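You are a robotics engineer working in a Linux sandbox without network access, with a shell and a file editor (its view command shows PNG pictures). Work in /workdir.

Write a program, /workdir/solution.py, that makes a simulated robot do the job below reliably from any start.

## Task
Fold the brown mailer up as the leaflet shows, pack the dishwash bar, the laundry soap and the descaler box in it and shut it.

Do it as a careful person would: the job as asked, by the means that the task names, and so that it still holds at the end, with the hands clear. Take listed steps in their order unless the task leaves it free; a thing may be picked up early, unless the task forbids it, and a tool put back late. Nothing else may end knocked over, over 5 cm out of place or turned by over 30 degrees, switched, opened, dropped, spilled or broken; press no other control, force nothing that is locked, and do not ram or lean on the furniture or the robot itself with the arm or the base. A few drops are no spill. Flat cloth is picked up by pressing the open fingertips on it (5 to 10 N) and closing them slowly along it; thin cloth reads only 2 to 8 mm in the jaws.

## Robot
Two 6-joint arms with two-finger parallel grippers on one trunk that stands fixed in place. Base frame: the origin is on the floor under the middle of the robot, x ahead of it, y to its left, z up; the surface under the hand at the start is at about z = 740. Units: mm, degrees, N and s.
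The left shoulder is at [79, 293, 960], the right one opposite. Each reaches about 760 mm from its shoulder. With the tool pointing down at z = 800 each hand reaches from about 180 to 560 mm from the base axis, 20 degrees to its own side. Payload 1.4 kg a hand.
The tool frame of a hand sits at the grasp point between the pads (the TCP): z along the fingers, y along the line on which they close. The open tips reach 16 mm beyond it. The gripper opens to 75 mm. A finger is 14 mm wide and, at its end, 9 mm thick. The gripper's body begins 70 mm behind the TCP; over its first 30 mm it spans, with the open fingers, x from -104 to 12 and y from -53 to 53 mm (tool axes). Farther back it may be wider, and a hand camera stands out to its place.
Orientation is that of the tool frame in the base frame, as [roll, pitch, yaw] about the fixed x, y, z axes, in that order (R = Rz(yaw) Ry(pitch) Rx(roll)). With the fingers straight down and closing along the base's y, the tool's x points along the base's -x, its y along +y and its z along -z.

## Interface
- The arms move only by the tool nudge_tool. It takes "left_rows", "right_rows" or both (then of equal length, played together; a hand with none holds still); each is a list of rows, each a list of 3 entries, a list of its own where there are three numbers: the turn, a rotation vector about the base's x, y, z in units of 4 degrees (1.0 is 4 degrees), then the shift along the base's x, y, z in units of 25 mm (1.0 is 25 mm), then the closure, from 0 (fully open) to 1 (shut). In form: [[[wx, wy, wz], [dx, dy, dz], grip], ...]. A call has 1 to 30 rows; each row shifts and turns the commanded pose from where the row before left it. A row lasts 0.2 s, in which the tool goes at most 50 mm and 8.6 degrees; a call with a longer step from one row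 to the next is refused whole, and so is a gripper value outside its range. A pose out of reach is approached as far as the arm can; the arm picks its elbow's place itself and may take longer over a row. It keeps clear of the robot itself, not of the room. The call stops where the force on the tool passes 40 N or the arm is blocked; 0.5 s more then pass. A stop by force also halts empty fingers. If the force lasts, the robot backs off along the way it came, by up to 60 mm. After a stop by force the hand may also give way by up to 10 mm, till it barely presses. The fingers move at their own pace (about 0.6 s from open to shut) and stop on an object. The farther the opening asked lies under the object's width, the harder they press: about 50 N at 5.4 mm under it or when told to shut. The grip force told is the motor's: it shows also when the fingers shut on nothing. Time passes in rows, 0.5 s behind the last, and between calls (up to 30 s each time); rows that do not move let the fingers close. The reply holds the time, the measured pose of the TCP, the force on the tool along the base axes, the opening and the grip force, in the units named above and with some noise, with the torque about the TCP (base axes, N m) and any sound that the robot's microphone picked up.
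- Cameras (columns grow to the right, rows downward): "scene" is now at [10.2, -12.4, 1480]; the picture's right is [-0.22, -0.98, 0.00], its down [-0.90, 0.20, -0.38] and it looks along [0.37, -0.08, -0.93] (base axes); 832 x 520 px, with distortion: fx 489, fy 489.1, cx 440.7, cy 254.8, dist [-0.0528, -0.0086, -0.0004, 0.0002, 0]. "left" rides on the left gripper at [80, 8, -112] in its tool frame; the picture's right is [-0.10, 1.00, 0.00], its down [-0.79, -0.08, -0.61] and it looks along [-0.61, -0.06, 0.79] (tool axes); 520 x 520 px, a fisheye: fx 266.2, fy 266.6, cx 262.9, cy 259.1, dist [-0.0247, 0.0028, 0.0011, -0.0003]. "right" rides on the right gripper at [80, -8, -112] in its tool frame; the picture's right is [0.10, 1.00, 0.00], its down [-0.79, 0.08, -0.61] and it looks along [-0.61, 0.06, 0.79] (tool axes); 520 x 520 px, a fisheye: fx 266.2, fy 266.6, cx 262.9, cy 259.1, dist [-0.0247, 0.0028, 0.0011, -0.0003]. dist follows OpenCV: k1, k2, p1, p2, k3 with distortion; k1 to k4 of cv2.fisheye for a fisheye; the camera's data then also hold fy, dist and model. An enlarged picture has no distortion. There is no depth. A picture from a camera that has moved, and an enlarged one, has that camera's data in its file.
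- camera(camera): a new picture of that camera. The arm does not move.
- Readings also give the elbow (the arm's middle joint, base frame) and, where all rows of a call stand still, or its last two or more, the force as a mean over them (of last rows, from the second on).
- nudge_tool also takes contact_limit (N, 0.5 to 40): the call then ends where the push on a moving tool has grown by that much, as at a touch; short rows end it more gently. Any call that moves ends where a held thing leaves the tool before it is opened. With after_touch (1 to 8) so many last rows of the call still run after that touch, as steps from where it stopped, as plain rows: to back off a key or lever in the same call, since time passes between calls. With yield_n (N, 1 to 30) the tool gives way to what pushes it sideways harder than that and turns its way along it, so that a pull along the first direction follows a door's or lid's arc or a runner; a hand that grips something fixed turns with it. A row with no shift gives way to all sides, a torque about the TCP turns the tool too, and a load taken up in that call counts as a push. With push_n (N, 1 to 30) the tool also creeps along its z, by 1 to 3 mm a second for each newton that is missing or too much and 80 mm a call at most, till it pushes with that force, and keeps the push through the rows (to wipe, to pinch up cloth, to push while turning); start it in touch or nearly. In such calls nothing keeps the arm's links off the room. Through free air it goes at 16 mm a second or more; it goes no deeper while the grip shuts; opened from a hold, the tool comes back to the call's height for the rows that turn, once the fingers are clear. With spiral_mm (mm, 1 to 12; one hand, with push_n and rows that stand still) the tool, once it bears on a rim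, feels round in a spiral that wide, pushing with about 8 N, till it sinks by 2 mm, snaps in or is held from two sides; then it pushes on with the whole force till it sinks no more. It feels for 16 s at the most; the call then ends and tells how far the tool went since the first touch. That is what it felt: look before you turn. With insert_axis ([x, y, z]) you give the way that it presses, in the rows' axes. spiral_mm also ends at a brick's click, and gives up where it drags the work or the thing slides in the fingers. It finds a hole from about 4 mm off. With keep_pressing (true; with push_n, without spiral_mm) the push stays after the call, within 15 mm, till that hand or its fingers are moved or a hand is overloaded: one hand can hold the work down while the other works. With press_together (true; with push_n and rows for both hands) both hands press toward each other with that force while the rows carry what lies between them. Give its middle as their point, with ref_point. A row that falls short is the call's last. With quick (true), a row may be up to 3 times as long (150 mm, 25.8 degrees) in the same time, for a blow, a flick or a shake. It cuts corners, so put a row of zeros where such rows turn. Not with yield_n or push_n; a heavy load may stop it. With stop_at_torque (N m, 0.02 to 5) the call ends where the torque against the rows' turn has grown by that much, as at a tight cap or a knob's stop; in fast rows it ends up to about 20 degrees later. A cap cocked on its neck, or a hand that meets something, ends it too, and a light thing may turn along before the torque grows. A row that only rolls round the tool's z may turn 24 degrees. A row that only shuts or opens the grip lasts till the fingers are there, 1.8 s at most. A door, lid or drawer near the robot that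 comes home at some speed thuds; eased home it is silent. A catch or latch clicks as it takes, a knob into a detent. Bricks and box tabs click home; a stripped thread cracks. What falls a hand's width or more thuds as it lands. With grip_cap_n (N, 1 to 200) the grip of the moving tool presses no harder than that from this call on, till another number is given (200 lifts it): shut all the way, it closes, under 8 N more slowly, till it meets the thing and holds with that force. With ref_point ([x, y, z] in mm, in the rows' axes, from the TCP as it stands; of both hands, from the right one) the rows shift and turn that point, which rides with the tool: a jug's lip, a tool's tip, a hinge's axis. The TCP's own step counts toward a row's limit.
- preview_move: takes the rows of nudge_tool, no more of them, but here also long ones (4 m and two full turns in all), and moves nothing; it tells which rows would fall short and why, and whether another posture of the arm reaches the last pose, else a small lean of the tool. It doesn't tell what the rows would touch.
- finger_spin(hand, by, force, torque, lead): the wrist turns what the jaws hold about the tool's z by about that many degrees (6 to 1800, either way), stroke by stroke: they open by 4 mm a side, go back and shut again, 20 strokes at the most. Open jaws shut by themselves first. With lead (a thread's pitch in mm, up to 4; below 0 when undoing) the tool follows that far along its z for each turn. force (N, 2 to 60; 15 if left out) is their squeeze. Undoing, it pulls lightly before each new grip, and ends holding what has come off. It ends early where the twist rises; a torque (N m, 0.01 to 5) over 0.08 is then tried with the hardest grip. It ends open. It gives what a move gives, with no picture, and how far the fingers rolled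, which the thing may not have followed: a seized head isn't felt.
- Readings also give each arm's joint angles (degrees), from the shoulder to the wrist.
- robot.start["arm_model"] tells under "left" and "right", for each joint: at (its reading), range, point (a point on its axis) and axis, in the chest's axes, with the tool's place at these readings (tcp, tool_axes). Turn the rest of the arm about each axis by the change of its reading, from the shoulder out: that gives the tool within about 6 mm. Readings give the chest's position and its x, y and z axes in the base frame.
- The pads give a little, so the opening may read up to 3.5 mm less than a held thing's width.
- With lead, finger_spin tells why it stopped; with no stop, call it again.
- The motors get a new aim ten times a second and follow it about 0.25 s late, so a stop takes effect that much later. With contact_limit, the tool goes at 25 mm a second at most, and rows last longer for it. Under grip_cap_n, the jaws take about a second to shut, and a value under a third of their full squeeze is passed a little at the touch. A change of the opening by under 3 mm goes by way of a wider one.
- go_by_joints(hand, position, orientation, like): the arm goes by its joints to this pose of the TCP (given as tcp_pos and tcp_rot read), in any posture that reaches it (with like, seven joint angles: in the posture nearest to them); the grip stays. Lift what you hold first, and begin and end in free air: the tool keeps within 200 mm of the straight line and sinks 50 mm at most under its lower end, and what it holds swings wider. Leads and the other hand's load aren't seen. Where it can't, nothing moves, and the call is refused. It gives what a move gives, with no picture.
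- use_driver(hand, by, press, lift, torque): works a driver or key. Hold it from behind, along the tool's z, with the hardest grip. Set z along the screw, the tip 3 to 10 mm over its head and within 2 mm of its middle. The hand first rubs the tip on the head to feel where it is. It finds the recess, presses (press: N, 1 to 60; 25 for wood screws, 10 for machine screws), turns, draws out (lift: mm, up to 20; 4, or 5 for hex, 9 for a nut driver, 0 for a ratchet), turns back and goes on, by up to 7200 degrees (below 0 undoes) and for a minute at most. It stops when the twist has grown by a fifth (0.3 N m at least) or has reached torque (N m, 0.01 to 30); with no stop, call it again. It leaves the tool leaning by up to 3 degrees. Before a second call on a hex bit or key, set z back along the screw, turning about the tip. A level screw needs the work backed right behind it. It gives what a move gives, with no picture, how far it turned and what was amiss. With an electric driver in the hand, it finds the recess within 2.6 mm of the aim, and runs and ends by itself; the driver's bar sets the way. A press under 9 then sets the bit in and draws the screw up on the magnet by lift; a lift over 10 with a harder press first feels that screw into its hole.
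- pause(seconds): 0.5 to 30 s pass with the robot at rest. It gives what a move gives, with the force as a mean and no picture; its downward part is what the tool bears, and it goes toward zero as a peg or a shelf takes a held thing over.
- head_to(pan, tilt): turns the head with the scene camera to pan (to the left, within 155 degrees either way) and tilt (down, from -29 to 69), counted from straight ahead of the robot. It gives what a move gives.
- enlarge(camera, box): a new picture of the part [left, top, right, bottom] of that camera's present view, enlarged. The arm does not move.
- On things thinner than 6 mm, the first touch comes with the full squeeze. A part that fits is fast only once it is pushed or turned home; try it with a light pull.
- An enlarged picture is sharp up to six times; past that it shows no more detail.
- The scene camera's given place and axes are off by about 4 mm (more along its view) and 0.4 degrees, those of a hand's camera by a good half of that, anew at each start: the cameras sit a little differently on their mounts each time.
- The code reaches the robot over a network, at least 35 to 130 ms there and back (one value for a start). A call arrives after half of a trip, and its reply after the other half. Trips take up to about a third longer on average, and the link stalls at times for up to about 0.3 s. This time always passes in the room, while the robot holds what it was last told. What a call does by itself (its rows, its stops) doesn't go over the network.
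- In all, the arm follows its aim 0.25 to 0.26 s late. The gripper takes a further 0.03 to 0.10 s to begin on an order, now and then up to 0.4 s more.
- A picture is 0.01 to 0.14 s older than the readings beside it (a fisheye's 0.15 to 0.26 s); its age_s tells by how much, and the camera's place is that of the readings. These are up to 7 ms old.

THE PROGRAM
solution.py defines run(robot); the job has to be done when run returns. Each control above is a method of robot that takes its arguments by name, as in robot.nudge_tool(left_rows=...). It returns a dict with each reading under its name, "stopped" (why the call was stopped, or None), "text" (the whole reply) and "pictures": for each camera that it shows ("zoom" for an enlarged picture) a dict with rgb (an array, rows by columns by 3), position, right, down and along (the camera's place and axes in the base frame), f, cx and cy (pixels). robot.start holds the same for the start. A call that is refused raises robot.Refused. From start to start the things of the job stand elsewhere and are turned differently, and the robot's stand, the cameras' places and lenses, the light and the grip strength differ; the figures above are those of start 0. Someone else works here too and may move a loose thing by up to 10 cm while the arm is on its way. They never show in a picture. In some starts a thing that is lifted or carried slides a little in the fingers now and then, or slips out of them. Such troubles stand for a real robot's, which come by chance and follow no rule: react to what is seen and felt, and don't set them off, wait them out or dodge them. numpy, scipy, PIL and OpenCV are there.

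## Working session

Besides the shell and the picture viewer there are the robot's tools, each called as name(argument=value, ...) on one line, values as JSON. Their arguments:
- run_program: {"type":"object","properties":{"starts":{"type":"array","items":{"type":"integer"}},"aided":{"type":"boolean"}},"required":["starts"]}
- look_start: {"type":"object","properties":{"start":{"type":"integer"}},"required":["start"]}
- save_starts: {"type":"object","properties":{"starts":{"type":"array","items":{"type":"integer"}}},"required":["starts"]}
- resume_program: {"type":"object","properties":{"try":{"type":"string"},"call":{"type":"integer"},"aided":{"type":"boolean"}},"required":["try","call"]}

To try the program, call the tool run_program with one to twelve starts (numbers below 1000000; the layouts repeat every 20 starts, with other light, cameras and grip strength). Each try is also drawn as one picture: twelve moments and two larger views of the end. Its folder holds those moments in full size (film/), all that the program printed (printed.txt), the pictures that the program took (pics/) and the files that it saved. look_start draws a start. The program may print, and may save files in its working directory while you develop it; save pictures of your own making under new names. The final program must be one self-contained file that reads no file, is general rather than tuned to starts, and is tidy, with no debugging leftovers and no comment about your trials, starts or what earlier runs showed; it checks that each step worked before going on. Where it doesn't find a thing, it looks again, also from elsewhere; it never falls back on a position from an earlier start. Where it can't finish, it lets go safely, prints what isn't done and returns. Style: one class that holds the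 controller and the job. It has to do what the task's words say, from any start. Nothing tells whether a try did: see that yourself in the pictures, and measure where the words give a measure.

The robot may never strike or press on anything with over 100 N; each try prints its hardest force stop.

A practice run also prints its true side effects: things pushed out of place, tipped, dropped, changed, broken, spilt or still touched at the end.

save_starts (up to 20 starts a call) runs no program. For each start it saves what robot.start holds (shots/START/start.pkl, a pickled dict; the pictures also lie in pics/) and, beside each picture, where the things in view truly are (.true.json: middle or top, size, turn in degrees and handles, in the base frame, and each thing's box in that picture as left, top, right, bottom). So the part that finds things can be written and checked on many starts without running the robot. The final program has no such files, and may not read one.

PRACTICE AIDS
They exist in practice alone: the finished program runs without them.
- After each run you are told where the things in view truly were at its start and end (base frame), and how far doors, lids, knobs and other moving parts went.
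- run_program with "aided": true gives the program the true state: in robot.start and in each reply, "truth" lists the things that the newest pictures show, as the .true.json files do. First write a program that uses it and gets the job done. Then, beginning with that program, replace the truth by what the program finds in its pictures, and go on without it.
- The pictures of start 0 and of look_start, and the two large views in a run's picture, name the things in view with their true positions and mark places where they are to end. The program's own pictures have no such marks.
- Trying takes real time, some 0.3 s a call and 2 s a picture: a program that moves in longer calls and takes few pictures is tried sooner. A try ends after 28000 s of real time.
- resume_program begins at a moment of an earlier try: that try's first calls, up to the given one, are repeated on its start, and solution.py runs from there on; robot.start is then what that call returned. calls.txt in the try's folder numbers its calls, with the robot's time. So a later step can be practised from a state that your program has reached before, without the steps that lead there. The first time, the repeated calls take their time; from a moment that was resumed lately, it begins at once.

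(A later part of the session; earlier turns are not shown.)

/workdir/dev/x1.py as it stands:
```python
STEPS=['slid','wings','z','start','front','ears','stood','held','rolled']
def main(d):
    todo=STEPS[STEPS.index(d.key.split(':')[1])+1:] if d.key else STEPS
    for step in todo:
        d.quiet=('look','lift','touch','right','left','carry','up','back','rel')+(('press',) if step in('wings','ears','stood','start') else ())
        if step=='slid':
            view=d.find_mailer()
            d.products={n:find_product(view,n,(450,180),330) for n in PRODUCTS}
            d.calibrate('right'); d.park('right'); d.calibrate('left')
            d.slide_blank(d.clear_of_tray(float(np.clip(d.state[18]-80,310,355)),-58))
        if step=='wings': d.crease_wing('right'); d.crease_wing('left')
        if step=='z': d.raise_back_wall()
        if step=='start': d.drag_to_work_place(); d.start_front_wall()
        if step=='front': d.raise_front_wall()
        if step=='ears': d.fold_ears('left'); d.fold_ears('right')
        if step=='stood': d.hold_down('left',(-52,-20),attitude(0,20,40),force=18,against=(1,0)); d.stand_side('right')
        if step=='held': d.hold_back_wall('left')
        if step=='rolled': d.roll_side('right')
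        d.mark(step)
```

```bash
cd /workdir && wc -l src/*.py dev/x1.py && cat src/a_geom.py
```

```text
  360 src/a_geom.py
  311 src/b_ctrl.py
  359 src/c_job.py
   69 src/dev.py
   19 dev/x1.py
 1118 total
"""Folds a roll-end mailer, packs three products in it and shuts it.

Lengths are in mm and angles in degrees. The mailer's frame has its origin on the table under
the middle of the floor panel, x to the right, y toward the lid and z up.
"""
import re
from collections import namedtuple
from itertools import product

import cv2
import numpy as np
from scipy.ndimage import map_coordinates
from scipy.spatial.transform import Rotation

HANDS = ("left", "right")
SIDE = {"left": -1, "right": 1}
OTHER = {"left": "right", "right": "left"}
TABLE_Z = 740.0
WORK_PLACE = (362.0, -100.0)                  # x and yaw at which the hands reach the front wall and the sides
TIP = np.array([0.0, 0.0, 16.0])             # end of the fingers in the tool frame
TIP_CORNER = np.array([6.5, 0.0, 14.0])      # the corner of it that the hand's camera sees
JOINTS = [0, 1, 3, 4, 5, 6]                  # the entries of a joint reading that move
STIFFNESS = np.array([340, 400, 400, 14, 14, 13.0])   # of the joints, N m / rad
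UP = np.array([0.0, 0.0, 1.0])
# Each product's length and width, the colour channel that rules its pack, and its place across the box.
PRODUCTS = {"descaler box": (70, 50, 0, 58), "dishwash bar": (75, 48, 1, -58), "laundry soap": (80, 45, 2, 0)}
RULING = ((1, 1.9, 1.9), (1.2, 1, 1.55), (1.75, 1.15, 1))   # by how much it exceeds red, green and blue

# A point on a hand's way. Without a grip the fingers keep theirs; the force is what the tips exert.
Way = namedtuple("Way", "tips axes grip force", defaults=(None, None))


def turn(axis, degrees):
    """Rotation matrix about an axis."""
    x, y, z = np.asarray(axis, float) / np.linalg.norm(axis)
    k = np.array([[0, -z, y], [z, 0, -x], [-y, x, 0]])
    a = np.radians(degrees)
    return np.eye(3) + np.sin(a) * k + (1 - np.cos(a)) * k @ k


def turn_vector(matrix):
    """Rotation vector of a matrix, in degrees."""
    return Rotation.from_matrix(matrix).as_rotvec(degrees=True)


def turn_by(vector):
    return Rotation.from_rotvec(vector, degrees=True).as_matrix()


def heading(degrees):
    a = np.radians(degrees)
    return np.array([np.cos(a), np.sin(a), 0.0])


def attitude(spin=0.0, lean=0.0, toward=90.0):
    """Tool axes: fingers down, the camera toward -y turned by spin, the tips leading by lean."""
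    return (turn(heading(toward - 90), lean) @ turn(UP, spin + 90) @ np.diag([-1.0, 1, -1]))


def pad_way(point, axes, facing, opening, force=None):
    """The Way that puts the tip of the pad that faces a direction at a point."""
    across = axes[:, 1] * np.sign(axes[:, 1] @ facing)
    return Way(point + across * opening / 2, axes, 1 - opening / 75, force)


def swing(out, up, degrees):
    """The direction of a flap that is folded so far from out toward up, and that of its motion."""
    cos, sin, _ = heading(degrees)
    return cos * out + sin * up, cos * up - sin * out


def blank_panels():
    """The die cut: name -> (parent, point on the crease, outward direction, outline)."""
    corner = [(70 + 22 * np.cos(a), 292.5 + 22 * np.sin(a)) for a in np.linspace(0, np.pi / 2, 5)]
    panels = {
        "floor": (None, None, None, [(-108.2, -66.5), (108.2, -66.5), (108.2, 66.5), (-108.2, 66.5)]),
        "front": ("floor", (0, -66.5), (0, -1),
                  [(-105, -66.5), (-105, -128.8), (-11, -128.8), (-7.8, -121), (0, -117.8),
                   (7.8, -121), (11, -128.8), (105, -128.8), (105, -66.5)]),
        "back": ("floor", (0, 66.5), (0, 1), [(-105, 66.5), (105, 66.5), (105, 129.5), (-105, 129.5)]),
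        "lid": ("back", (0, 129.5), (0, 1), [(-97, 129.5), (97, 129.5), (97, 258.5), (-97, 258.5)]),
        "tuck": ("lid", (0, 258.5), (0, 1),
                 [(92, 258.5)] + corner + [(-x, y) for x, y in corner[::-1]] + [(-92, 258.5)]),
    }
    ear = [(105, 69.5), (163, 69.5), (167, 73), (167, 110.5), (142, 123.5), (105, 127)]
    wing = [(97, 250), (150, 232), (150, 185), (141, 169), (132, 156), (123, 145), (115, 138),
            (107, 133.5), (97, 131)]
    inner = [(177.8, 63.5), (238.5, 60.5), (238.5, 48), (241.5, 47), (241.5, 22), (238.5, 21)]
    for hand, s in SIDE.items():
        for name, parent, crease, outline in (
                ("back ear", "back", 105, ear),
                ("front ear", "front", 105, [(x, -y) for x, y in ear]),
                ("wing", "lid", 97, wing),
                ("outer", "floor", 108.2, [(108.2, -67.5), (171.3, -67.5), (171.3, 67.5), (108.2, 67.5)]),
                ("top", f"{hand} outer", 171.3, [(171.3, -63.5), (177.8, -63.5), (177.8, 63.5), (171.3, 63.5)]),
                ("inner", f"{hand} top", 177.8, inner + [(x, -y) for x, y in inner[::-1]])):
            panels[f"{hand} {name}"] = (parent, (s * crease, 0), (s, 0), [(s * x, y) for x, y in outline])
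    return panels


def rim_of(outline, step=5.0):
    """An outline as a fine polygon, with sample points on it and their anticlockwise tangents."""
    a = np.c_[np.array(outline, float), np.zeros(len(outline))]
    b = np.roll(a, -1, 0)
    sense = np.sign(np.cross(a, b)[:, 2].sum())
    polygon, points, tangents = [], [], []
    for p, q in zip(a, b):
        length = np.linalg.norm(q - p)
        n = max(1, round(length / step))
        polygon += [p + (q - p) * k / n for k in range(n)]
        if length > 7:
            points += [p + (q - p) * (k + 0.5) / n for k in range(n)]
            tangents += [sense * (q - p) / length] * n
    return np.array(polygon), np.array(points).reshape(-1, 3), np.array(tangents).reshape(-1, 3)


PANELS = blank_panels()
RIMS = {name: rim_of(panel[3]) for name, panel in PANELS.items()}


def panel_frames(angles):
    """For each panel, the turn and shift from the flat die cut into the mailer's frame."""
    frames = {"floor": (np.eye(3), 1.5 * UP)}
    for name, (parent, crease, out, _) in list(PANELS.items())[1:]:
        fold = turn([out[1], -out[0], 0], angles.get(name, 0.0))
        crease = np.array([*crease, 0.0])
        axes, origin = frames[parent]
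        frames[name] = (axes @ fold, origin + axes @ (crease - fold @ crease))
    return frames


def hinge(name, at, angles):
    """A point on a panel's crease, that far along it, the panel's direction when flat, and its inside."""
    parent, crease, out, _ = PANELS[name]
    axes, origin = panel_frames(angles)[parent]
    return axes @ (np.array([*crease, 0.0]) + at * np.abs([out[1], out[0], 0])) + origin, axes @ [*out, 0], axes[:, 2]


def hangs_on(name, ancestor):
    return name is not None and (name == ancestor or hangs_on(PANELS[name][0], ancestor))


def project(view, points):
    """Pixels of points that are given in the base frame."""
    x, y, z = np.moveaxis((np.asarray(points) - view["position"]) @ view["axes"], -1, 0)
    k = view.get("dist")
    if view.get("model") == "fisheye":
        r = np.hypot(x, y) + 1e-9
        a = np.arctan2(r, z)
        scale = a * (1 + k[0] * a**2 + k[1] * a**4 + k[2] * a**6 + k[3] * a**8) / r
        x, y = x * scale, y * scale
    else:
        x, y = x / z, y / z
        if k is not None:
            r2 = np.minimum(x * x + y * y, 2.0)
            scale = 1 + k[0] * r2 + k[1] * r2**2 + k[4] * r2**3
            x, y = (x * scale + 2 * k[2] * x * y + k[3] * (r2 + 2 * x * x),
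                    y * scale + k[2] * (r2 + 2 * y * y) + 2 * k[3] * x * y)
    return np.stack([view["cx"] + view["f"] * x, view["cy"] + view.get("fy", view["f"]) * y], -1)


def rays(view, pixels):
    """Unit directions in the base frame through these pixels."""
    pixels = np.asarray(pixels, float).reshape(-1, 1, 2)
    matrix = np.array([[view["f"], 0, view["cx"]], [0, view.get("fy", view["f"]), view["cy"]], [0, 0, 1]])
    undistort = cv2.fisheye.undistortPoints if view.get("model") == "fisheye" else cv2.undistortPoints
    xy = undistort(pixels, matrix, np.array(view.get("dist", np.zeros(5)), float))[:, 0]
    d = np.c_[xy, np.ones(len(xy))] @ view["axes"].T
    return d / np.linalg.norm(d, axis=1)[:, None]


def sample(image, pixels):
    return map_coordinates(image, [pixels[..., 1], pixels[..., 0]], order=1, mode="nearest")


def as_view(picture):
    """A picture with its camera's axes as a matrix, its brightness and its brownness."""
    view = {k: v for k, v in picture.items() if v is not None}
    view["position"] = np.array(picture["position"], float)
    view["axes"] = Rotation.from_matrix(
        np.array([picture["right"], picture["down"], picture["along"]], float).T).as_matrix()
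    smooth = cv2.GaussianBlur(np.asarray(picture["rgb"], np.float32), (0, 0), 0.7) + 4
    view["light"] = smooth.mean(2)
    view["brown"] = np.log(smooth[..., 0] / smooth[..., 2])
    view["red"] = np.log(smooth[..., 0] / smooth[..., 1])
    return view


def silhouette(view, pose, angles):
    """Points on the mailer's outline as this view would show it.

    Gives their places in the base frame, their outward normals in the picture and their panels.
    """
    mask = np.zeros(view["light"].shape, np.uint8)
    points, tangents, normals, names = [], [], [], []
    for name, (axes, origin) in panel_frames(angles).items():
        axes, origin = pose[0] @ axes, pose[0] @ origin + pose[1]
        polygon, rim, along = RIMS[name]
        pixels = np.clip(project(view, polygon @ axes.T + origin), -3000, 3000)
        cv2.fillPoly(mask, [np.round(pixels * 8).astype(np.int32)], 1, shift=3)
        points.append(rim @ axes.T + origin)
        tangents.append(along @ axes.T)
        normals.append(np.tile(axes[:, 2], (len(rim), 1)))
        names += [name] * len(rim)
    points, tangents, normals = map(np.vstack, (points, tangents, normals))
    pixels = project(view, points)
    along = project(view, points + tangents) - pixels
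    out = np.c_[along[:, 1], -along[:, 0]] / (np.linalg.norm(along, axis=1)[:, None] + 1e-9)

    def sense(direction):
        return np.sign(((project(view, points + direction) - pixels) * out).sum(1))[:, None]

    out = out * sense(np.cross(tangents, normals))
    points = points + 1.5 * normals * sense(normals)
    pixels = project(view, points)
    size = np.array(mask.shape[::-1])
    free = ((pixels > 8) & (pixels < size - 9)).all(1) & (np.linalg.norm(along, axis=1) > 0.2)
    for distance in (3, 6):
        u, v = np.clip(np.round(pixels + out * distance).astype(int), 0, size - 1).T
        free &= mask[v, u] == 0
    return points[free], out[free], np.array(names)[free]


def card_edges(view, pixels, normals, reach):
    """How far along each normal the card ends, and whether it does so within reach."""
    steps = np.arange(-reach - 4, reach + 4.1, 0.5)
    line = pixels[:, None] + normals[:, None] * steps[None, :, None]
    brown, light = sample(view["brown"], line), sample(view["light"], line)
    total = np.c_[np.zeros(len(line)), np.cumsum(brown, 1)]
    at = np.arange(8, len(steps) - 8)
    drop = (total[:, at] - total[:, at - 6] - total[:, at + 7] + total[:, at + 1]) / 6
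    dim = np.minimum(light[:, at - 6], light[:, at + 6])
    bright = np.maximum(light[:, at - 6], light[:, at + 6])
    drop = np.where((dim > 0.4 * bright) & (dim > 28) & (drop < 0.8), drop, 0)
    best = (np.minimum(drop, 0.5) * (1 - 0.3 * np.abs(steps[at]) / reach)).argmax(1)
    row, column = np.arange(len(line))[:, None], at[best][:, None]
    inside = brown[row, column - np.arange(5, 8)].mean(1, keepdims=True)
    outside = brown[row, column + np.arange(5, 8)].mean(1, keepdims=True)
    share = np.clip((brown[row, column + np.arange(-4, 5)] - outside) / np.maximum(inside - outside, 0.05), 0, 1)
    return steps[at[best]] + (share.sum(1) - 4.5) / 2, drop[row[:, 0], best] > 0.13


def fit_outline(view, pose, angles, pivot, spread, loose, reaches):
    """Fits the mailer's outline to a view.

    The unknowns are a shift and a turn about the pivot, with the prior covariance spread, and
    the creases in loose (name -> standard deviation).
    """
    prior = np.diag(np.r_[np.zeros(6), [1 / s**2 for s in loose.values()]])
    prior[:6, :6] = np.linalg.inv(spread)
    x = np.zeros(len(prior))
    fit = {"found": 0, "share": 0.0}
    for reach in reaches:
        rotation = turn_by(x[3:6])
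        now = (rotation @ pose[0], rotation @ (pose[1] - pivot) + pivot + x[:3])
        bent = {**angles, **{name: angles.get(name, 0) + a for name, a in zip(loose, x[6:])}}
        points, normals, names = silhouette(view, now, bent)
        pixels = project(view, points)
        lit = np.minimum(sample(view["light"], pixels + 3 * normals), sample(view["light"], pixels - 3 * normals))
        lit = lit > 0.45 * np.percentile(view["light"], 80)
        if lit.sum() < 12:
            return {"found": 0, "share": 0.0}
        offset, seen = card_edges(view, pixels, normals, reach)
        slope = np.stack([((project(view, points + 0.1 * e) - pixels) * normals).sum(1) * 10 for e in np.eye(3)], 1)
        columns = [slope, np.radians(np.cross(points - pivot - x[:3], slope))]
        frames = panel_frames(bent)
        for name in loose:
            _, crease, out, _ = PANELS[name]
            axes, origin = now[0] @ frames[name][0], now[0] @ frames[name][1] + now[1]
            sweep = np.cross(axes @ [out[1], -out[0], 0], points - origin - axes @ [*crease, 0])
            moved = np.isin(names, [n for n in PANELS if hangs_on(n, name)])
            columns.append(np.radians((sweep * slope).sum(1) * moved)[:, None])
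        jacobian, step = np.hstack(columns), np.zeros(len(x))
        for k in range(1, 7):
            miss = jacobian @ step - offset
            weight = 0.25 * seen / (1 + (miss / max(0.8, reach * 0.62**k))**2)**2
            information = jacobian.T @ (jacobian * weight[:, None]) + prior
            step -= np.linalg.solve(information, jacobian.T @ (weight * miss) + prior @ (x + step))
        x += step
        good = seen & (np.abs(jacobian @ step - offset) < 1.5)
        fit = {"pose": now, "angles": bent, "change": x[:6], "spread": np.linalg.inv(information)[:6, :6],
               "found": int(good.sum()), "share": (good & lit).sum() / lit.sum(),
               "names": names, "good": good, "lit": lit, "pixels": pixels + normals * offset[:, None]}
    return fit


def search_outline(view, pose, angles, span, twist):
    """The place on the table, within span and twist of a pose, that suits a view best."""
    points, normals, _ = silhouette(view, pose, angles)
    rim = (points - pose[1]) @ pose[0]
    ahead = rays(view, project(view, points) + 8 * normals) - rays(view, project(view, points))
    ahead = ahead / np.linalg.norm(ahead, axis=1)[:, None] @ pose[0]
    keep = slice(None, None, max(1, len(rim) // 120))
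    rim, ahead = rim[keep], ahead[keep]
    usable = (view["light"] > 0.3 * np.percentile(view["light"], 80)) & (view["brown"] > 0) & (view["red"] < 0.6)
    brown = cv2.GaussianBlur(np.clip(view["brown"], 0, 1.2), (0, 0), 1.5)
    size = np.array(brown.shape[::-1])

    def at(image, places):
        u, v = np.moveaxis(np.clip(np.round(project(view, places)).astype(int), 0, size - 1), -1, 0)
        return image[v, u]

    best = pose
    for step, margin in ((16, 14), (5, 6)):
        grid = np.arange(-span, span + 1, step)
        shifts = np.array([(x, y, 0) for x in grid for y in grid])[:, None] + best[1]
        trials = []
        for angle in np.arange(-twist, twist + 0.1, step / 4):
            axes = turn(UP, angle) @ best[0]
            inside, outside = (shifts + (rim + s * margin * ahead) @ axes.T for s in (-1, 1))
            drop = np.clip(at(brown, inside) - at(brown, outside), -0.25, 0.25)
            score = (drop * (at(usable, inside) & at(usable, outside))).mean(1)
            trials.append((score.max(), axes, shifts[score.argmax(), 0]))
        best = max(trials, key=lambda trial: trial[0])[1:]
        span, twist = 15, 5
    return best


def fingertip_pixel(view, place, direction):
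    """The pixel of the dark fingertip that is expected at a place, or None."""
    centre = project(view, place)
    along = project(view, place + direction) - centre
    along /= np.linalg.norm(along)
    across = np.array([-along[1], along[0]])
    scale = view["f"] / np.linalg.norm(place - view["position"])
    steps = np.arange(-10, 10, 0.1) * scale
    patch = sample(np.asarray(view["rgb"], np.float32).max(2),
                   centre + steps[:, None, None] * along + steps[None, :, None] * across)
    dark, bright = np.percentile(patch[:15], 8), np.median(patch[-40:])
    count, labels = cv2.connectedComponents((patch < (dark + bright) / 2).astype(np.uint8))
    if count < 2 or bright < 1.8 * dark or not labels[0].any():
        return None
    finger = labels == np.bincount(labels[0][labels[0] > 0]).argmax()
    end = np.flatnonzero(finger.sum(1) >= 6).max()
    columns = np.nonzero(finger[max(end - 10, 0):end + 1])[1]
    if end > len(steps) - 10 or np.ptp(columns) > 45:
        return None
    return centre + steps[end] * along + steps[columns].mean() * across


def find_product(view, name, centre, span, height=TABLE_Z + 12):
    """A product's middle and the heading of its long side, looked for within span of a place."""
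    length, width, channel, _ = PRODUCTS[name]
    steps = np.arange(-span, span + 1.0)
    x, y = np.meshgrid(centre[0] + steps, centre[1] + steps)
    pixels = project(view, np.stack([x, y, np.full_like(x, height)], -1)).astype(np.float32)
    top = cv2.remap(np.asarray(view["rgb"]), pixels[..., 0], pixels[..., 1], cv2.INTER_LINEAR)
    top = cv2.GaussianBlur(top.astype(np.float32), (0, 0), 1.0) + 4
    mask = (top[..., [channel]] >= top * RULING[channel]).all(2).astype(np.uint8)
    mask = cv2.morphologyEx(mask, cv2.MORPH_OPEN, np.ones((3, 3)))
    mask = cv2.morphologyEx(mask, cv2.MORPH_CLOSE, cv2.getStructuringElement(cv2.MORPH_ELLIPSE, (27, 27)))
    best, least = None, 22.0
    for contour in cv2.findContours(mask, cv2.RETR_EXTERNAL, cv2.CHAIN_APPROX_SIMPLE)[0]:
        (u, v), (a, b), angle = cv2.minAreaRect(contour)
        miss = np.hypot(max(a, b) - length - 2, min(a, b) - width - 2)
        if miss < least and cv2.contourArea(cv2.convexHull(contour)) > 0.8 * a * b:
            best, least = (np.array([centre[0] + u - span, centre[1] + v - span, height]), angle + 90 * (a < b)), miss
    return best
```

```bash
cd /workdir && cat src/b_ctrl.py
```

```text
class MailerPacker:
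    """Controller and job.

    One Kalman filter holds the joint offsets of both arms, the scene camera's error and the
    mailer's place. Each hand works in the mailer's frame as its own camera saw that last.
    """

    SLOT = {"left": slice(0, 6), "right": slice(6, 12), "scene": slice(12, 18), "mailer": slice(18, 21)}

    def __init__(self, robot):
        self.robot = robot
        self.reading = robot.start
        self.chest = np.array(robot.start["chest position"], float)
        self.state = np.zeros(21)
        self.covariance = np.diag(np.array([2.0] * 12 + [4, 4, 6, 0.4, 0.4, 0.4] + [50, 50, 20])**2)
        self.angles = {}
        self.aim = {hand: self.read_pose(hand) for hand in HANDS}
        self.grip = {hand: 0.0 for hand in HANDS}
        self.frame, self.mount = {}, {}
        self.tip_shift = {hand: np.zeros(3) for hand in HANDS}
        for hand in HANDS:
            view, (axes, place) = as_view(robot.start["pictures"][hand]), self.aim[hand]
            self.mount[hand] = (axes.T @ view["axes"], axes.T @ (view["position"] - place))

    # Kinematics. A pose is (axes, place); "read" poses are the motors', the others are true.

    def read_pose(self, hand):
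        return (Rotation.from_euler("xyz", self.reading[f"{hand}_tcp_rot"], degrees=True).as_matrix(),
                np.array(self.reading[f"{hand}_tcp_pos"], float))

    def forward(self, hand, joints):
        """The tool's pose at these joint angles, and the Jacobian of its tips (per degree)."""
        model = self.robot.start["arm_model"][hand]
        axes, shift, points, directions = np.eye(3), self.chest, [], []
        for index, angle in zip(JOINTS, joints):
            point, axis = np.array(model["point"][index]), model["axis"][index]
            points.append(axes @ point + shift)
            directions.append(axes @ axis)
            rotation = turn(axis, angle - model["at"][index])
            axes, shift = axes @ rotation, shift + axes @ (point - rotation @ point)
        pose = (axes @ np.array(model["tool_axes"]).T, axes @ model["tcp"] + shift)
        lever = pose[1] + pose[0] @ TIP - np.array(points)
        return pose, np.vstack([np.radians(np.cross(directions, lever)).T, np.array(directions).T])

    def inverse(self, hand, pose, margin=0.0, offsets=0.0):
        """Joint angles for a pose, kept that far inside their ranges, and how far they miss it."""
        low, high = np.array(self.robot.start["arm_model"][hand]["range"], float)[JOINTS].T + offsets
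        joints = np.array(self.reading[f"{hand}_joint angles"], float)[JOINTS]
        joints[2] = max(joints[2], 45)
        weight = np.array([1, 1, 1, 3.5, 3.5, 3.5])
        for _ in range(40):
            (axes, place), jacobian = self.forward(hand, joints)
            miss = weight * np.r_[pose[1] + pose[0] @ TIP - place - axes @ TIP, turn_vector(pose[0] @ axes.T)]
            if np.linalg.norm(miss) < 0.03:
                break
            jacobian = jacobian * weight[:, None]
            step = np.linalg.solve(jacobian.T @ jacobian + 0.01 * np.eye(6), jacobian.T @ miss)
            joints = joints + step * min(1, 30 / np.abs(step).max())
            joints[5] = (joints[5] + 180) % 360 - 180
            joints[:5] = np.clip(joints, low + margin, high - margin)[:5]
        return joints, np.linalg.norm(miss) + max(0, abs(joints[5]) - high[5] + margin)

    def offset_pose(self, hand, pose, sense, force=None):
        """A read pose made true (sense 1), or the aim for a true pose and a force on the tips (-1)."""
        joints, _ = self.inverse(hand, pose)
        (axes, place), jacobian = self.forward(hand, joints)
        joints = joints + sense * self.state[self.SLOT[hand]]
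        if force is not None:
            joints += np.degrees(np.degrees(jacobian[:3].T @ force) / 1000 / STIFFNESS)
        (new_axes, new_place), _ = self.forward(hand, joints)
        return Rotation.from_matrix(new_axes @ axes.T @ pose[0]).as_matrix(), pose[1] + new_place - place

    def mailer_pose(self):
        x, y, yaw = self.state[self.SLOT["mailer"]]
        return turn(UP, yaw), np.array([x, y, TABLE_Z])

    def to_base(self, hand, tips, axes):
        """The tool's pose in the base frame for its tips' place and axes in the mailer's frame."""
        frame_axes, origin = self.frame.get(hand) or self.mailer_pose()
        return frame_axes @ axes, frame_axes @ (np.asarray(tips, float) - axes @ TIP) + origin

    def where(self, hand, pose=None):
        """The place of the fingertips and the tool's axes in the mailer's frame."""
        frame_axes, origin = self.frame.get(hand) or self.mailer_pose()
        axes, place = self.offset_pose(hand, pose or self.read_pose(hand), 1)
        return frame_axes.T @ (place + axes @ TIP - origin), frame_axes.T @ axes

    def aimed(self, hand):
        """Where the fingertips would be in the mailer's frame if nothing held them back."""
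        return self.where(hand, self.aim[hand])[0]

    def lag(self, hand):
        return self.where(hand)[0] - self.aimed(hand)

    def reaches(self, hand, tips, axes):
        joints, miss = self.inverse(hand, self.to_base(hand, tips, axes), margin=6, offsets=self.state[self.SLOT[hand]])
        return miss < 0.5 and joints[2] - self.state[self.SLOT[hand]][2] > 36

    def leaning(self, hand, places, axes, along=None):
        """These axes, leant away from the shoulder or along a line as little as it takes to reach all the places."""
        frame_axes, origin = self.frame.get(hand) or self.mailer_pose()
        shoulder = frame_axes.T @ (self.robot.start["arm_model"][hand]["point"][0] + self.chest - origin)
        outward = np.mean(places, 0) - shoulder
        if along is not None:
            outward = along * np.sign(along @ outward)
        for lean in range(0, 55, 5):
            leant = turn(np.cross(outward, UP), lean) @ axes
            if all(self.reaches(hand, place, leant) for place in places):
                return leant
        raise RuntimeError(f"the {hand} hand does not reach its work")

    # Motion

    def send(self, poses, step=45.0, restarts=3, **options):
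        """Plays read poses (hand -> list of (axes, place, grip)) as rows; False if that is stopped.

        Where the robot halts only because card has slid out of the jaws, the way is taken up again.
        """
        rows, stages = {hand: [] for hand in poses}, []
        for index, stage in enumerate(zip(*poses.values())):
            legs = {}
            for hand, (axes, place, grip) in zip(poses, stage):
                legs[hand] = (turn_vector(axes @ self.aim[hand][0].T), place - self.aim[hand][1], self.grip[hand], grip)
                self.aim[hand], self.grip[hand] = (axes, place), grip
            n = max(max(np.linalg.norm(w) / min(8.0, step / 3), np.linalg.norm(d) / step) for w, d, _, _ in legs.values())
            n = max(1, int(np.ceil(n)))
            stages += [index] * n
            for hand, (w, d, old, new) in legs.items():
                rows[hand] += [[(w / 4 / n).tolist(), (d / 25 / n).tolist(), float(old + (new - old) * (k + 1) / n)]
                               for k in range(n)]
        for first in range(0, len(stages), 30):
            self.reading = self.robot.nudge_tool(
                **{f"{hand}_rows": rows[hand][first:first + 30] for hand in rows}, **options)
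            if self.reading["stopped"]:
                self.aim = {hand: self.read_pose(hand) for hand in HANDS}
                slid = re.search(r"row (\d+).*left the tool", self.reading["stopped"])
                if not (slid and restarts):
                    return False
                row = first + int(slid[1]) - 1
                self.grip.update({hand: rows[hand][row][2] for hand in rows})
                return self.send({hand: poses[hand][stages[row]:] for hand in poses}, step, restarts - 1, **options)
            short = [hand for hand in rows if f"{hand} hand out of reach" in self.reading["text"]]
            if short:
                self.aim.update({hand: self.read_pose(hand) for hand in short})
                return False
        return True

    def move(self, paths, step=45.0, **options):
        """Moves hands together along paths of Way points in the mailer's frame."""
        poses = {}
        for hand, path in paths.items():
            poses[hand], grip = [], self.grip[hand]
            for way in (Way(*point) for point in path):
                grip = grip if way.grip is None else way.grip
                push = None if way.force is None else self.mailer_pose()[0] @ way.force
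                poses[hand].append((*self.offset_pose(hand, self.to_base(hand, way.tips, way.axes), -1, push), grip))
        return self.send(poses, step, **options)

    def go(self, hand, *path, **options):
        """Moves one hand, and gives the job up if it does not get through."""
        if not self.move({hand: path}, **options):
            raise RuntimeError(f"the {hand} hand was stopped on its way")

    def press(self, hand, force, seconds=1.0, direction=-UP):
        """Has the robot push with this force for a while, and works out how far its aim has crept."""
        axis = self.mailer_pose()[0] @ direction / np.linalg.norm(direction)
        rows = [[[0, 0, 0], [0, 0, 0], self.grip[hand]]] * round(5 * seconds)
        self.reading = self.robot.nudge_tool(**{f"{hand}_rows": rows}, push_n=force, insert_axis=axis.tolist())
        if self.reading["stopped"]:
            self.aim = {hand: self.read_pose(hand) for hand in HANDS}
            raise RuntimeError(f"the {hand} hand was stopped while it pressed")
        joints = self.inverse(hand, self.read_pose(hand))[0]
        along = np.linalg.solve(self.forward(hand, joints)[1], np.r_[axis, 0, 0, 0])
        stiffness = along * STIFFNESS * np.radians(1)**2 * 1000
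        creep = (force - stiffness @ (self.inverse(hand, self.aim[hand])[0] - joints)) / (stiffness @ along)
        self.aim[hand] = (self.aim[hand][0], self.aim[hand][1] + creep * axis); self.note('press %.1f'%creep, hand)

    def touch_down(self, hand, place, axes, depth=15.0):
        """Lowers the tips onto the surface expected at a place; gives the height at which they rest."""
        pose = self.to_base(hand, place, axes)
        give = (self.offset_pose(hand, pose, 0, UP)[1] - pose[1])[2]
        step = float(np.clip(14 * give, 1.5, 4.0))
        free = self.reading[f"{hand}_contact_force"][2]
        for aim in np.arange(min(2.5, 5 - 2 * step), -depth, -step):
            self.go(hand, (np.asarray(place) + aim * UP, axes), step=12)
            height = self.where(hand)[0][2]
            if height > place[2] + aim + 2.2 or self.reading[f"{hand}_contact_force"][2] > free + 6:
                return height
        return place[2]

    def rise(self, hand, height):
        """Takes a hand straight up into free air, where it is known to stand at its aim."""
        tips, axes = self.where(hand)
        if tips[2] < height - 5:
            tips[2] = height
            self.go(hand, (tips, self.leaning(hand, [tips], axes)))
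        if np.linalg.norm(self.lag(hand)) > 3:
            self.aim[hand] = self.read_pose(hand)

    def travel(self, hand, tips, axes, grip=None, height=110):
        """Takes a hand to a place over the work, turning it the way that its joints can."""
        self.rise(hand, height)
        here, end = self.where(hand)[0], np.array([*tips[:2], max(tips[2], height)])
        first, last = (self.inverse(hand, pose)[0] for pose in (self.read_pose(hand), self.to_base(hand, end, axes)))
        frame_axes = (self.frame.get(hand) or self.mailer_pose())[0]
        turned = [(here + f * (end - here), frame_axes.T @ self.forward(hand, first + f * (last - first))[0][0], grip)
                  for f in (0.33, 0.67) if np.abs(last - first).max() > 50]
        self.go(hand, *turned, (end, axes, grip), *([(tips, axes)] if tips[2] < height else []))

    # Sight

    def view_of(self, camera, picture=None):
        """A picture with its camera's true pose, a pivot, and how the filter's state moves it."""
        view = as_view(picture or self.robot.camera(camera=camera)["pictures"][camera])
        if camera == "scene":
            error = self.state[self.SLOT["scene"]]
            view["position"] = view["position"] + error[:3]
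            view["axes"] = turn_by(error[3:]) @ view["axes"]
            view["pivot"], view["jacobian"] = view["position"], np.eye(6)
            return view
        mount_axes, mount_place = self.mount[camera]
        axes = view["axes"] @ mount_axes.T
        view["read"] = (axes, view["position"] - axes @ mount_place)
        axes, place = self.offset_pose(camera, view["read"], 1)
        view["tool"] = (axes, place)
        view["axes"], view["position"] = axes @ mount_axes, place + axes @ (mount_place - self.tip_shift[camera])
        view["pivot"] = place + axes @ TIP
        view["jacobian"] = self.forward(camera, self.inverse(camera, view["read"])[0])[1]
        return view

    def enlarged(self, camera, view, points, border):
        """An enlarged view that takes in these points of the base frame."""
        pixels = project(view, points)
        size = np.array(view["light"].shape[::-1])
        middle = (pixels.min(0) + pixels.max(0)) / 2
        half = size * min(0.5, ((np.ptp(pixels, axis=0) / 2 + border) / size).max())
        middle = np.clip(middle, half, size - half)
        box = [int(v) for v in (*(middle - half), *(middle + half))]
        return self.robot.enlarge(camera=camera, box=box)["pictures"]["zoom"]

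    def absorb(self, camera, view, slack, loose=None):
        """Fits the mailer to a view and updates the filter. Slack is how far it may have slid."""
        pose = self.mailer_pose()
        covariance = self.covariance.copy()
        covariance[self.SLOT["mailer"], self.SLOT["mailer"]] += np.diag([slack, slack, slack / 3])**2
        effect = np.zeros((6, 21))
        effect[:, self.SLOT[camera]] = -view["jacobian"]
        effect[:, self.SLOT["mailer"]] = np.array(
            [[1, 0, 0, 0, 0, 0], [0, 1, 0, 0, 0, 0], [*np.radians(np.cross(UP, view["pivot"] - pose[1])), *UP]]).T
        own = [0.3] * 3 + [0.05] * 3 if camera == "scene" else [1.8] * 3 + [0.35] * 3
        spread = effect @ covariance @ effect.T + np.diag(own)**2
        loose = {**{name: 5.0 for name, angle in self.angles.items() if angle}, **(loose or {})}
        unsure = [name for name in loose if loose[name] >= 10]
        best = {"found": 0, "share": 0.0}
        for *steps, reaches in product(*[(0, -1.3, 1.3)] * len(unsure), ((12, 8, 5, 3, 3, 3), (36, 26, 18, 12, 8, 5, 3, 3))):
            guess = {name: self.angles.get(name, 0) + step * loose[name] for name, step in zip(unsure, steps)}
            fit = fit_outline(view, pose, {**self.angles, **guess}, view["pivot"], spread, loose, reaches)
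            best = max(best, fit, key=lambda f: f["found"] * f["share"])
            if best["share"] > 0.88:
                break
        if best["found"] < 35 or best["share"] < 0.55:
            return None
        gain = covariance @ effect.T @ np.linalg.inv(spread)
        self.state = self.state + gain @ best["change"]
        self.covariance = covariance + gain @ (best["spread"] - spread) @ gain.T
        self.angles = best["angles"]
        self.frame = {}
        if camera != "scene":
            axes, place = self.offset_pose(camera, view["read"], 1)
            rotation = axes @ view["tool"][0].T
            self.frame[camera] = (rotation @ best["pose"][0], rotation @ (best["pose"][1] - view["tool"][1]) + place)
        return best

    def survey(self, span=130, twist=40):
        """Searches the scene camera's picture for the mailer."""
        view = self.view_of("scene")
        axes, origin = search_outline(view, self.mailer_pose(), self.angles, span, twist)
        before = self.state.copy()
        self.state[self.SLOT["mailer"]] = [*origin[:2], np.degrees(np.arctan2(axes[1, 0], axes[0, 0]))]
        fit = self.absorb("scene", view, 15)
        if fit is None:
            self.state = before
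        return view if fit else None

    def look(self, hand, slack=4.0, loose=None):
        """Finds the mailer with a hand's camera, if need be with the scene camera's help."""
        fit = self.absorb(hand, self.view_of(hand), slack, loose)
        if fit is None:
            self.survey()
            fit = self.absorb(hand, self.view_of(hand), 10, loose)
        if fit is None:
            raise RuntimeError("the mailer is not seen as it should be")
        return fit

    def find_fingertips(self, hand, view):
        """Measures where the open fingertips are in the hand's camera; False if they don't show."""
        axes, place = view["tool"]
        corners = [place + axes @ (TIP_CORNER + [0, y, 0]) for y in (-38, 38)]
        close = as_view(self.enlarged(hand, view, corners, 26))
        axes, place = view["read"]
        pixels = [fingertip_pixel(close, place + axes @ (TIP_CORNER + [0, y, 0]), axes[:, 2]) for y in (-38, 38)]
        if any(pixel is None for pixel in pixels):
            return False
        a, b = rays(close, pixels) @ axes
        middle = (a + b) / np.linalg.norm(a + b)
        shift = self.mount[hand][1] + middle * 38 / np.tan(np.arccos(a @ b) / 2) - TIP_CORNER
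        if np.linalg.norm(shift) > 12:
            return False
        self.tip_shift[hand] = shift
        return True
```

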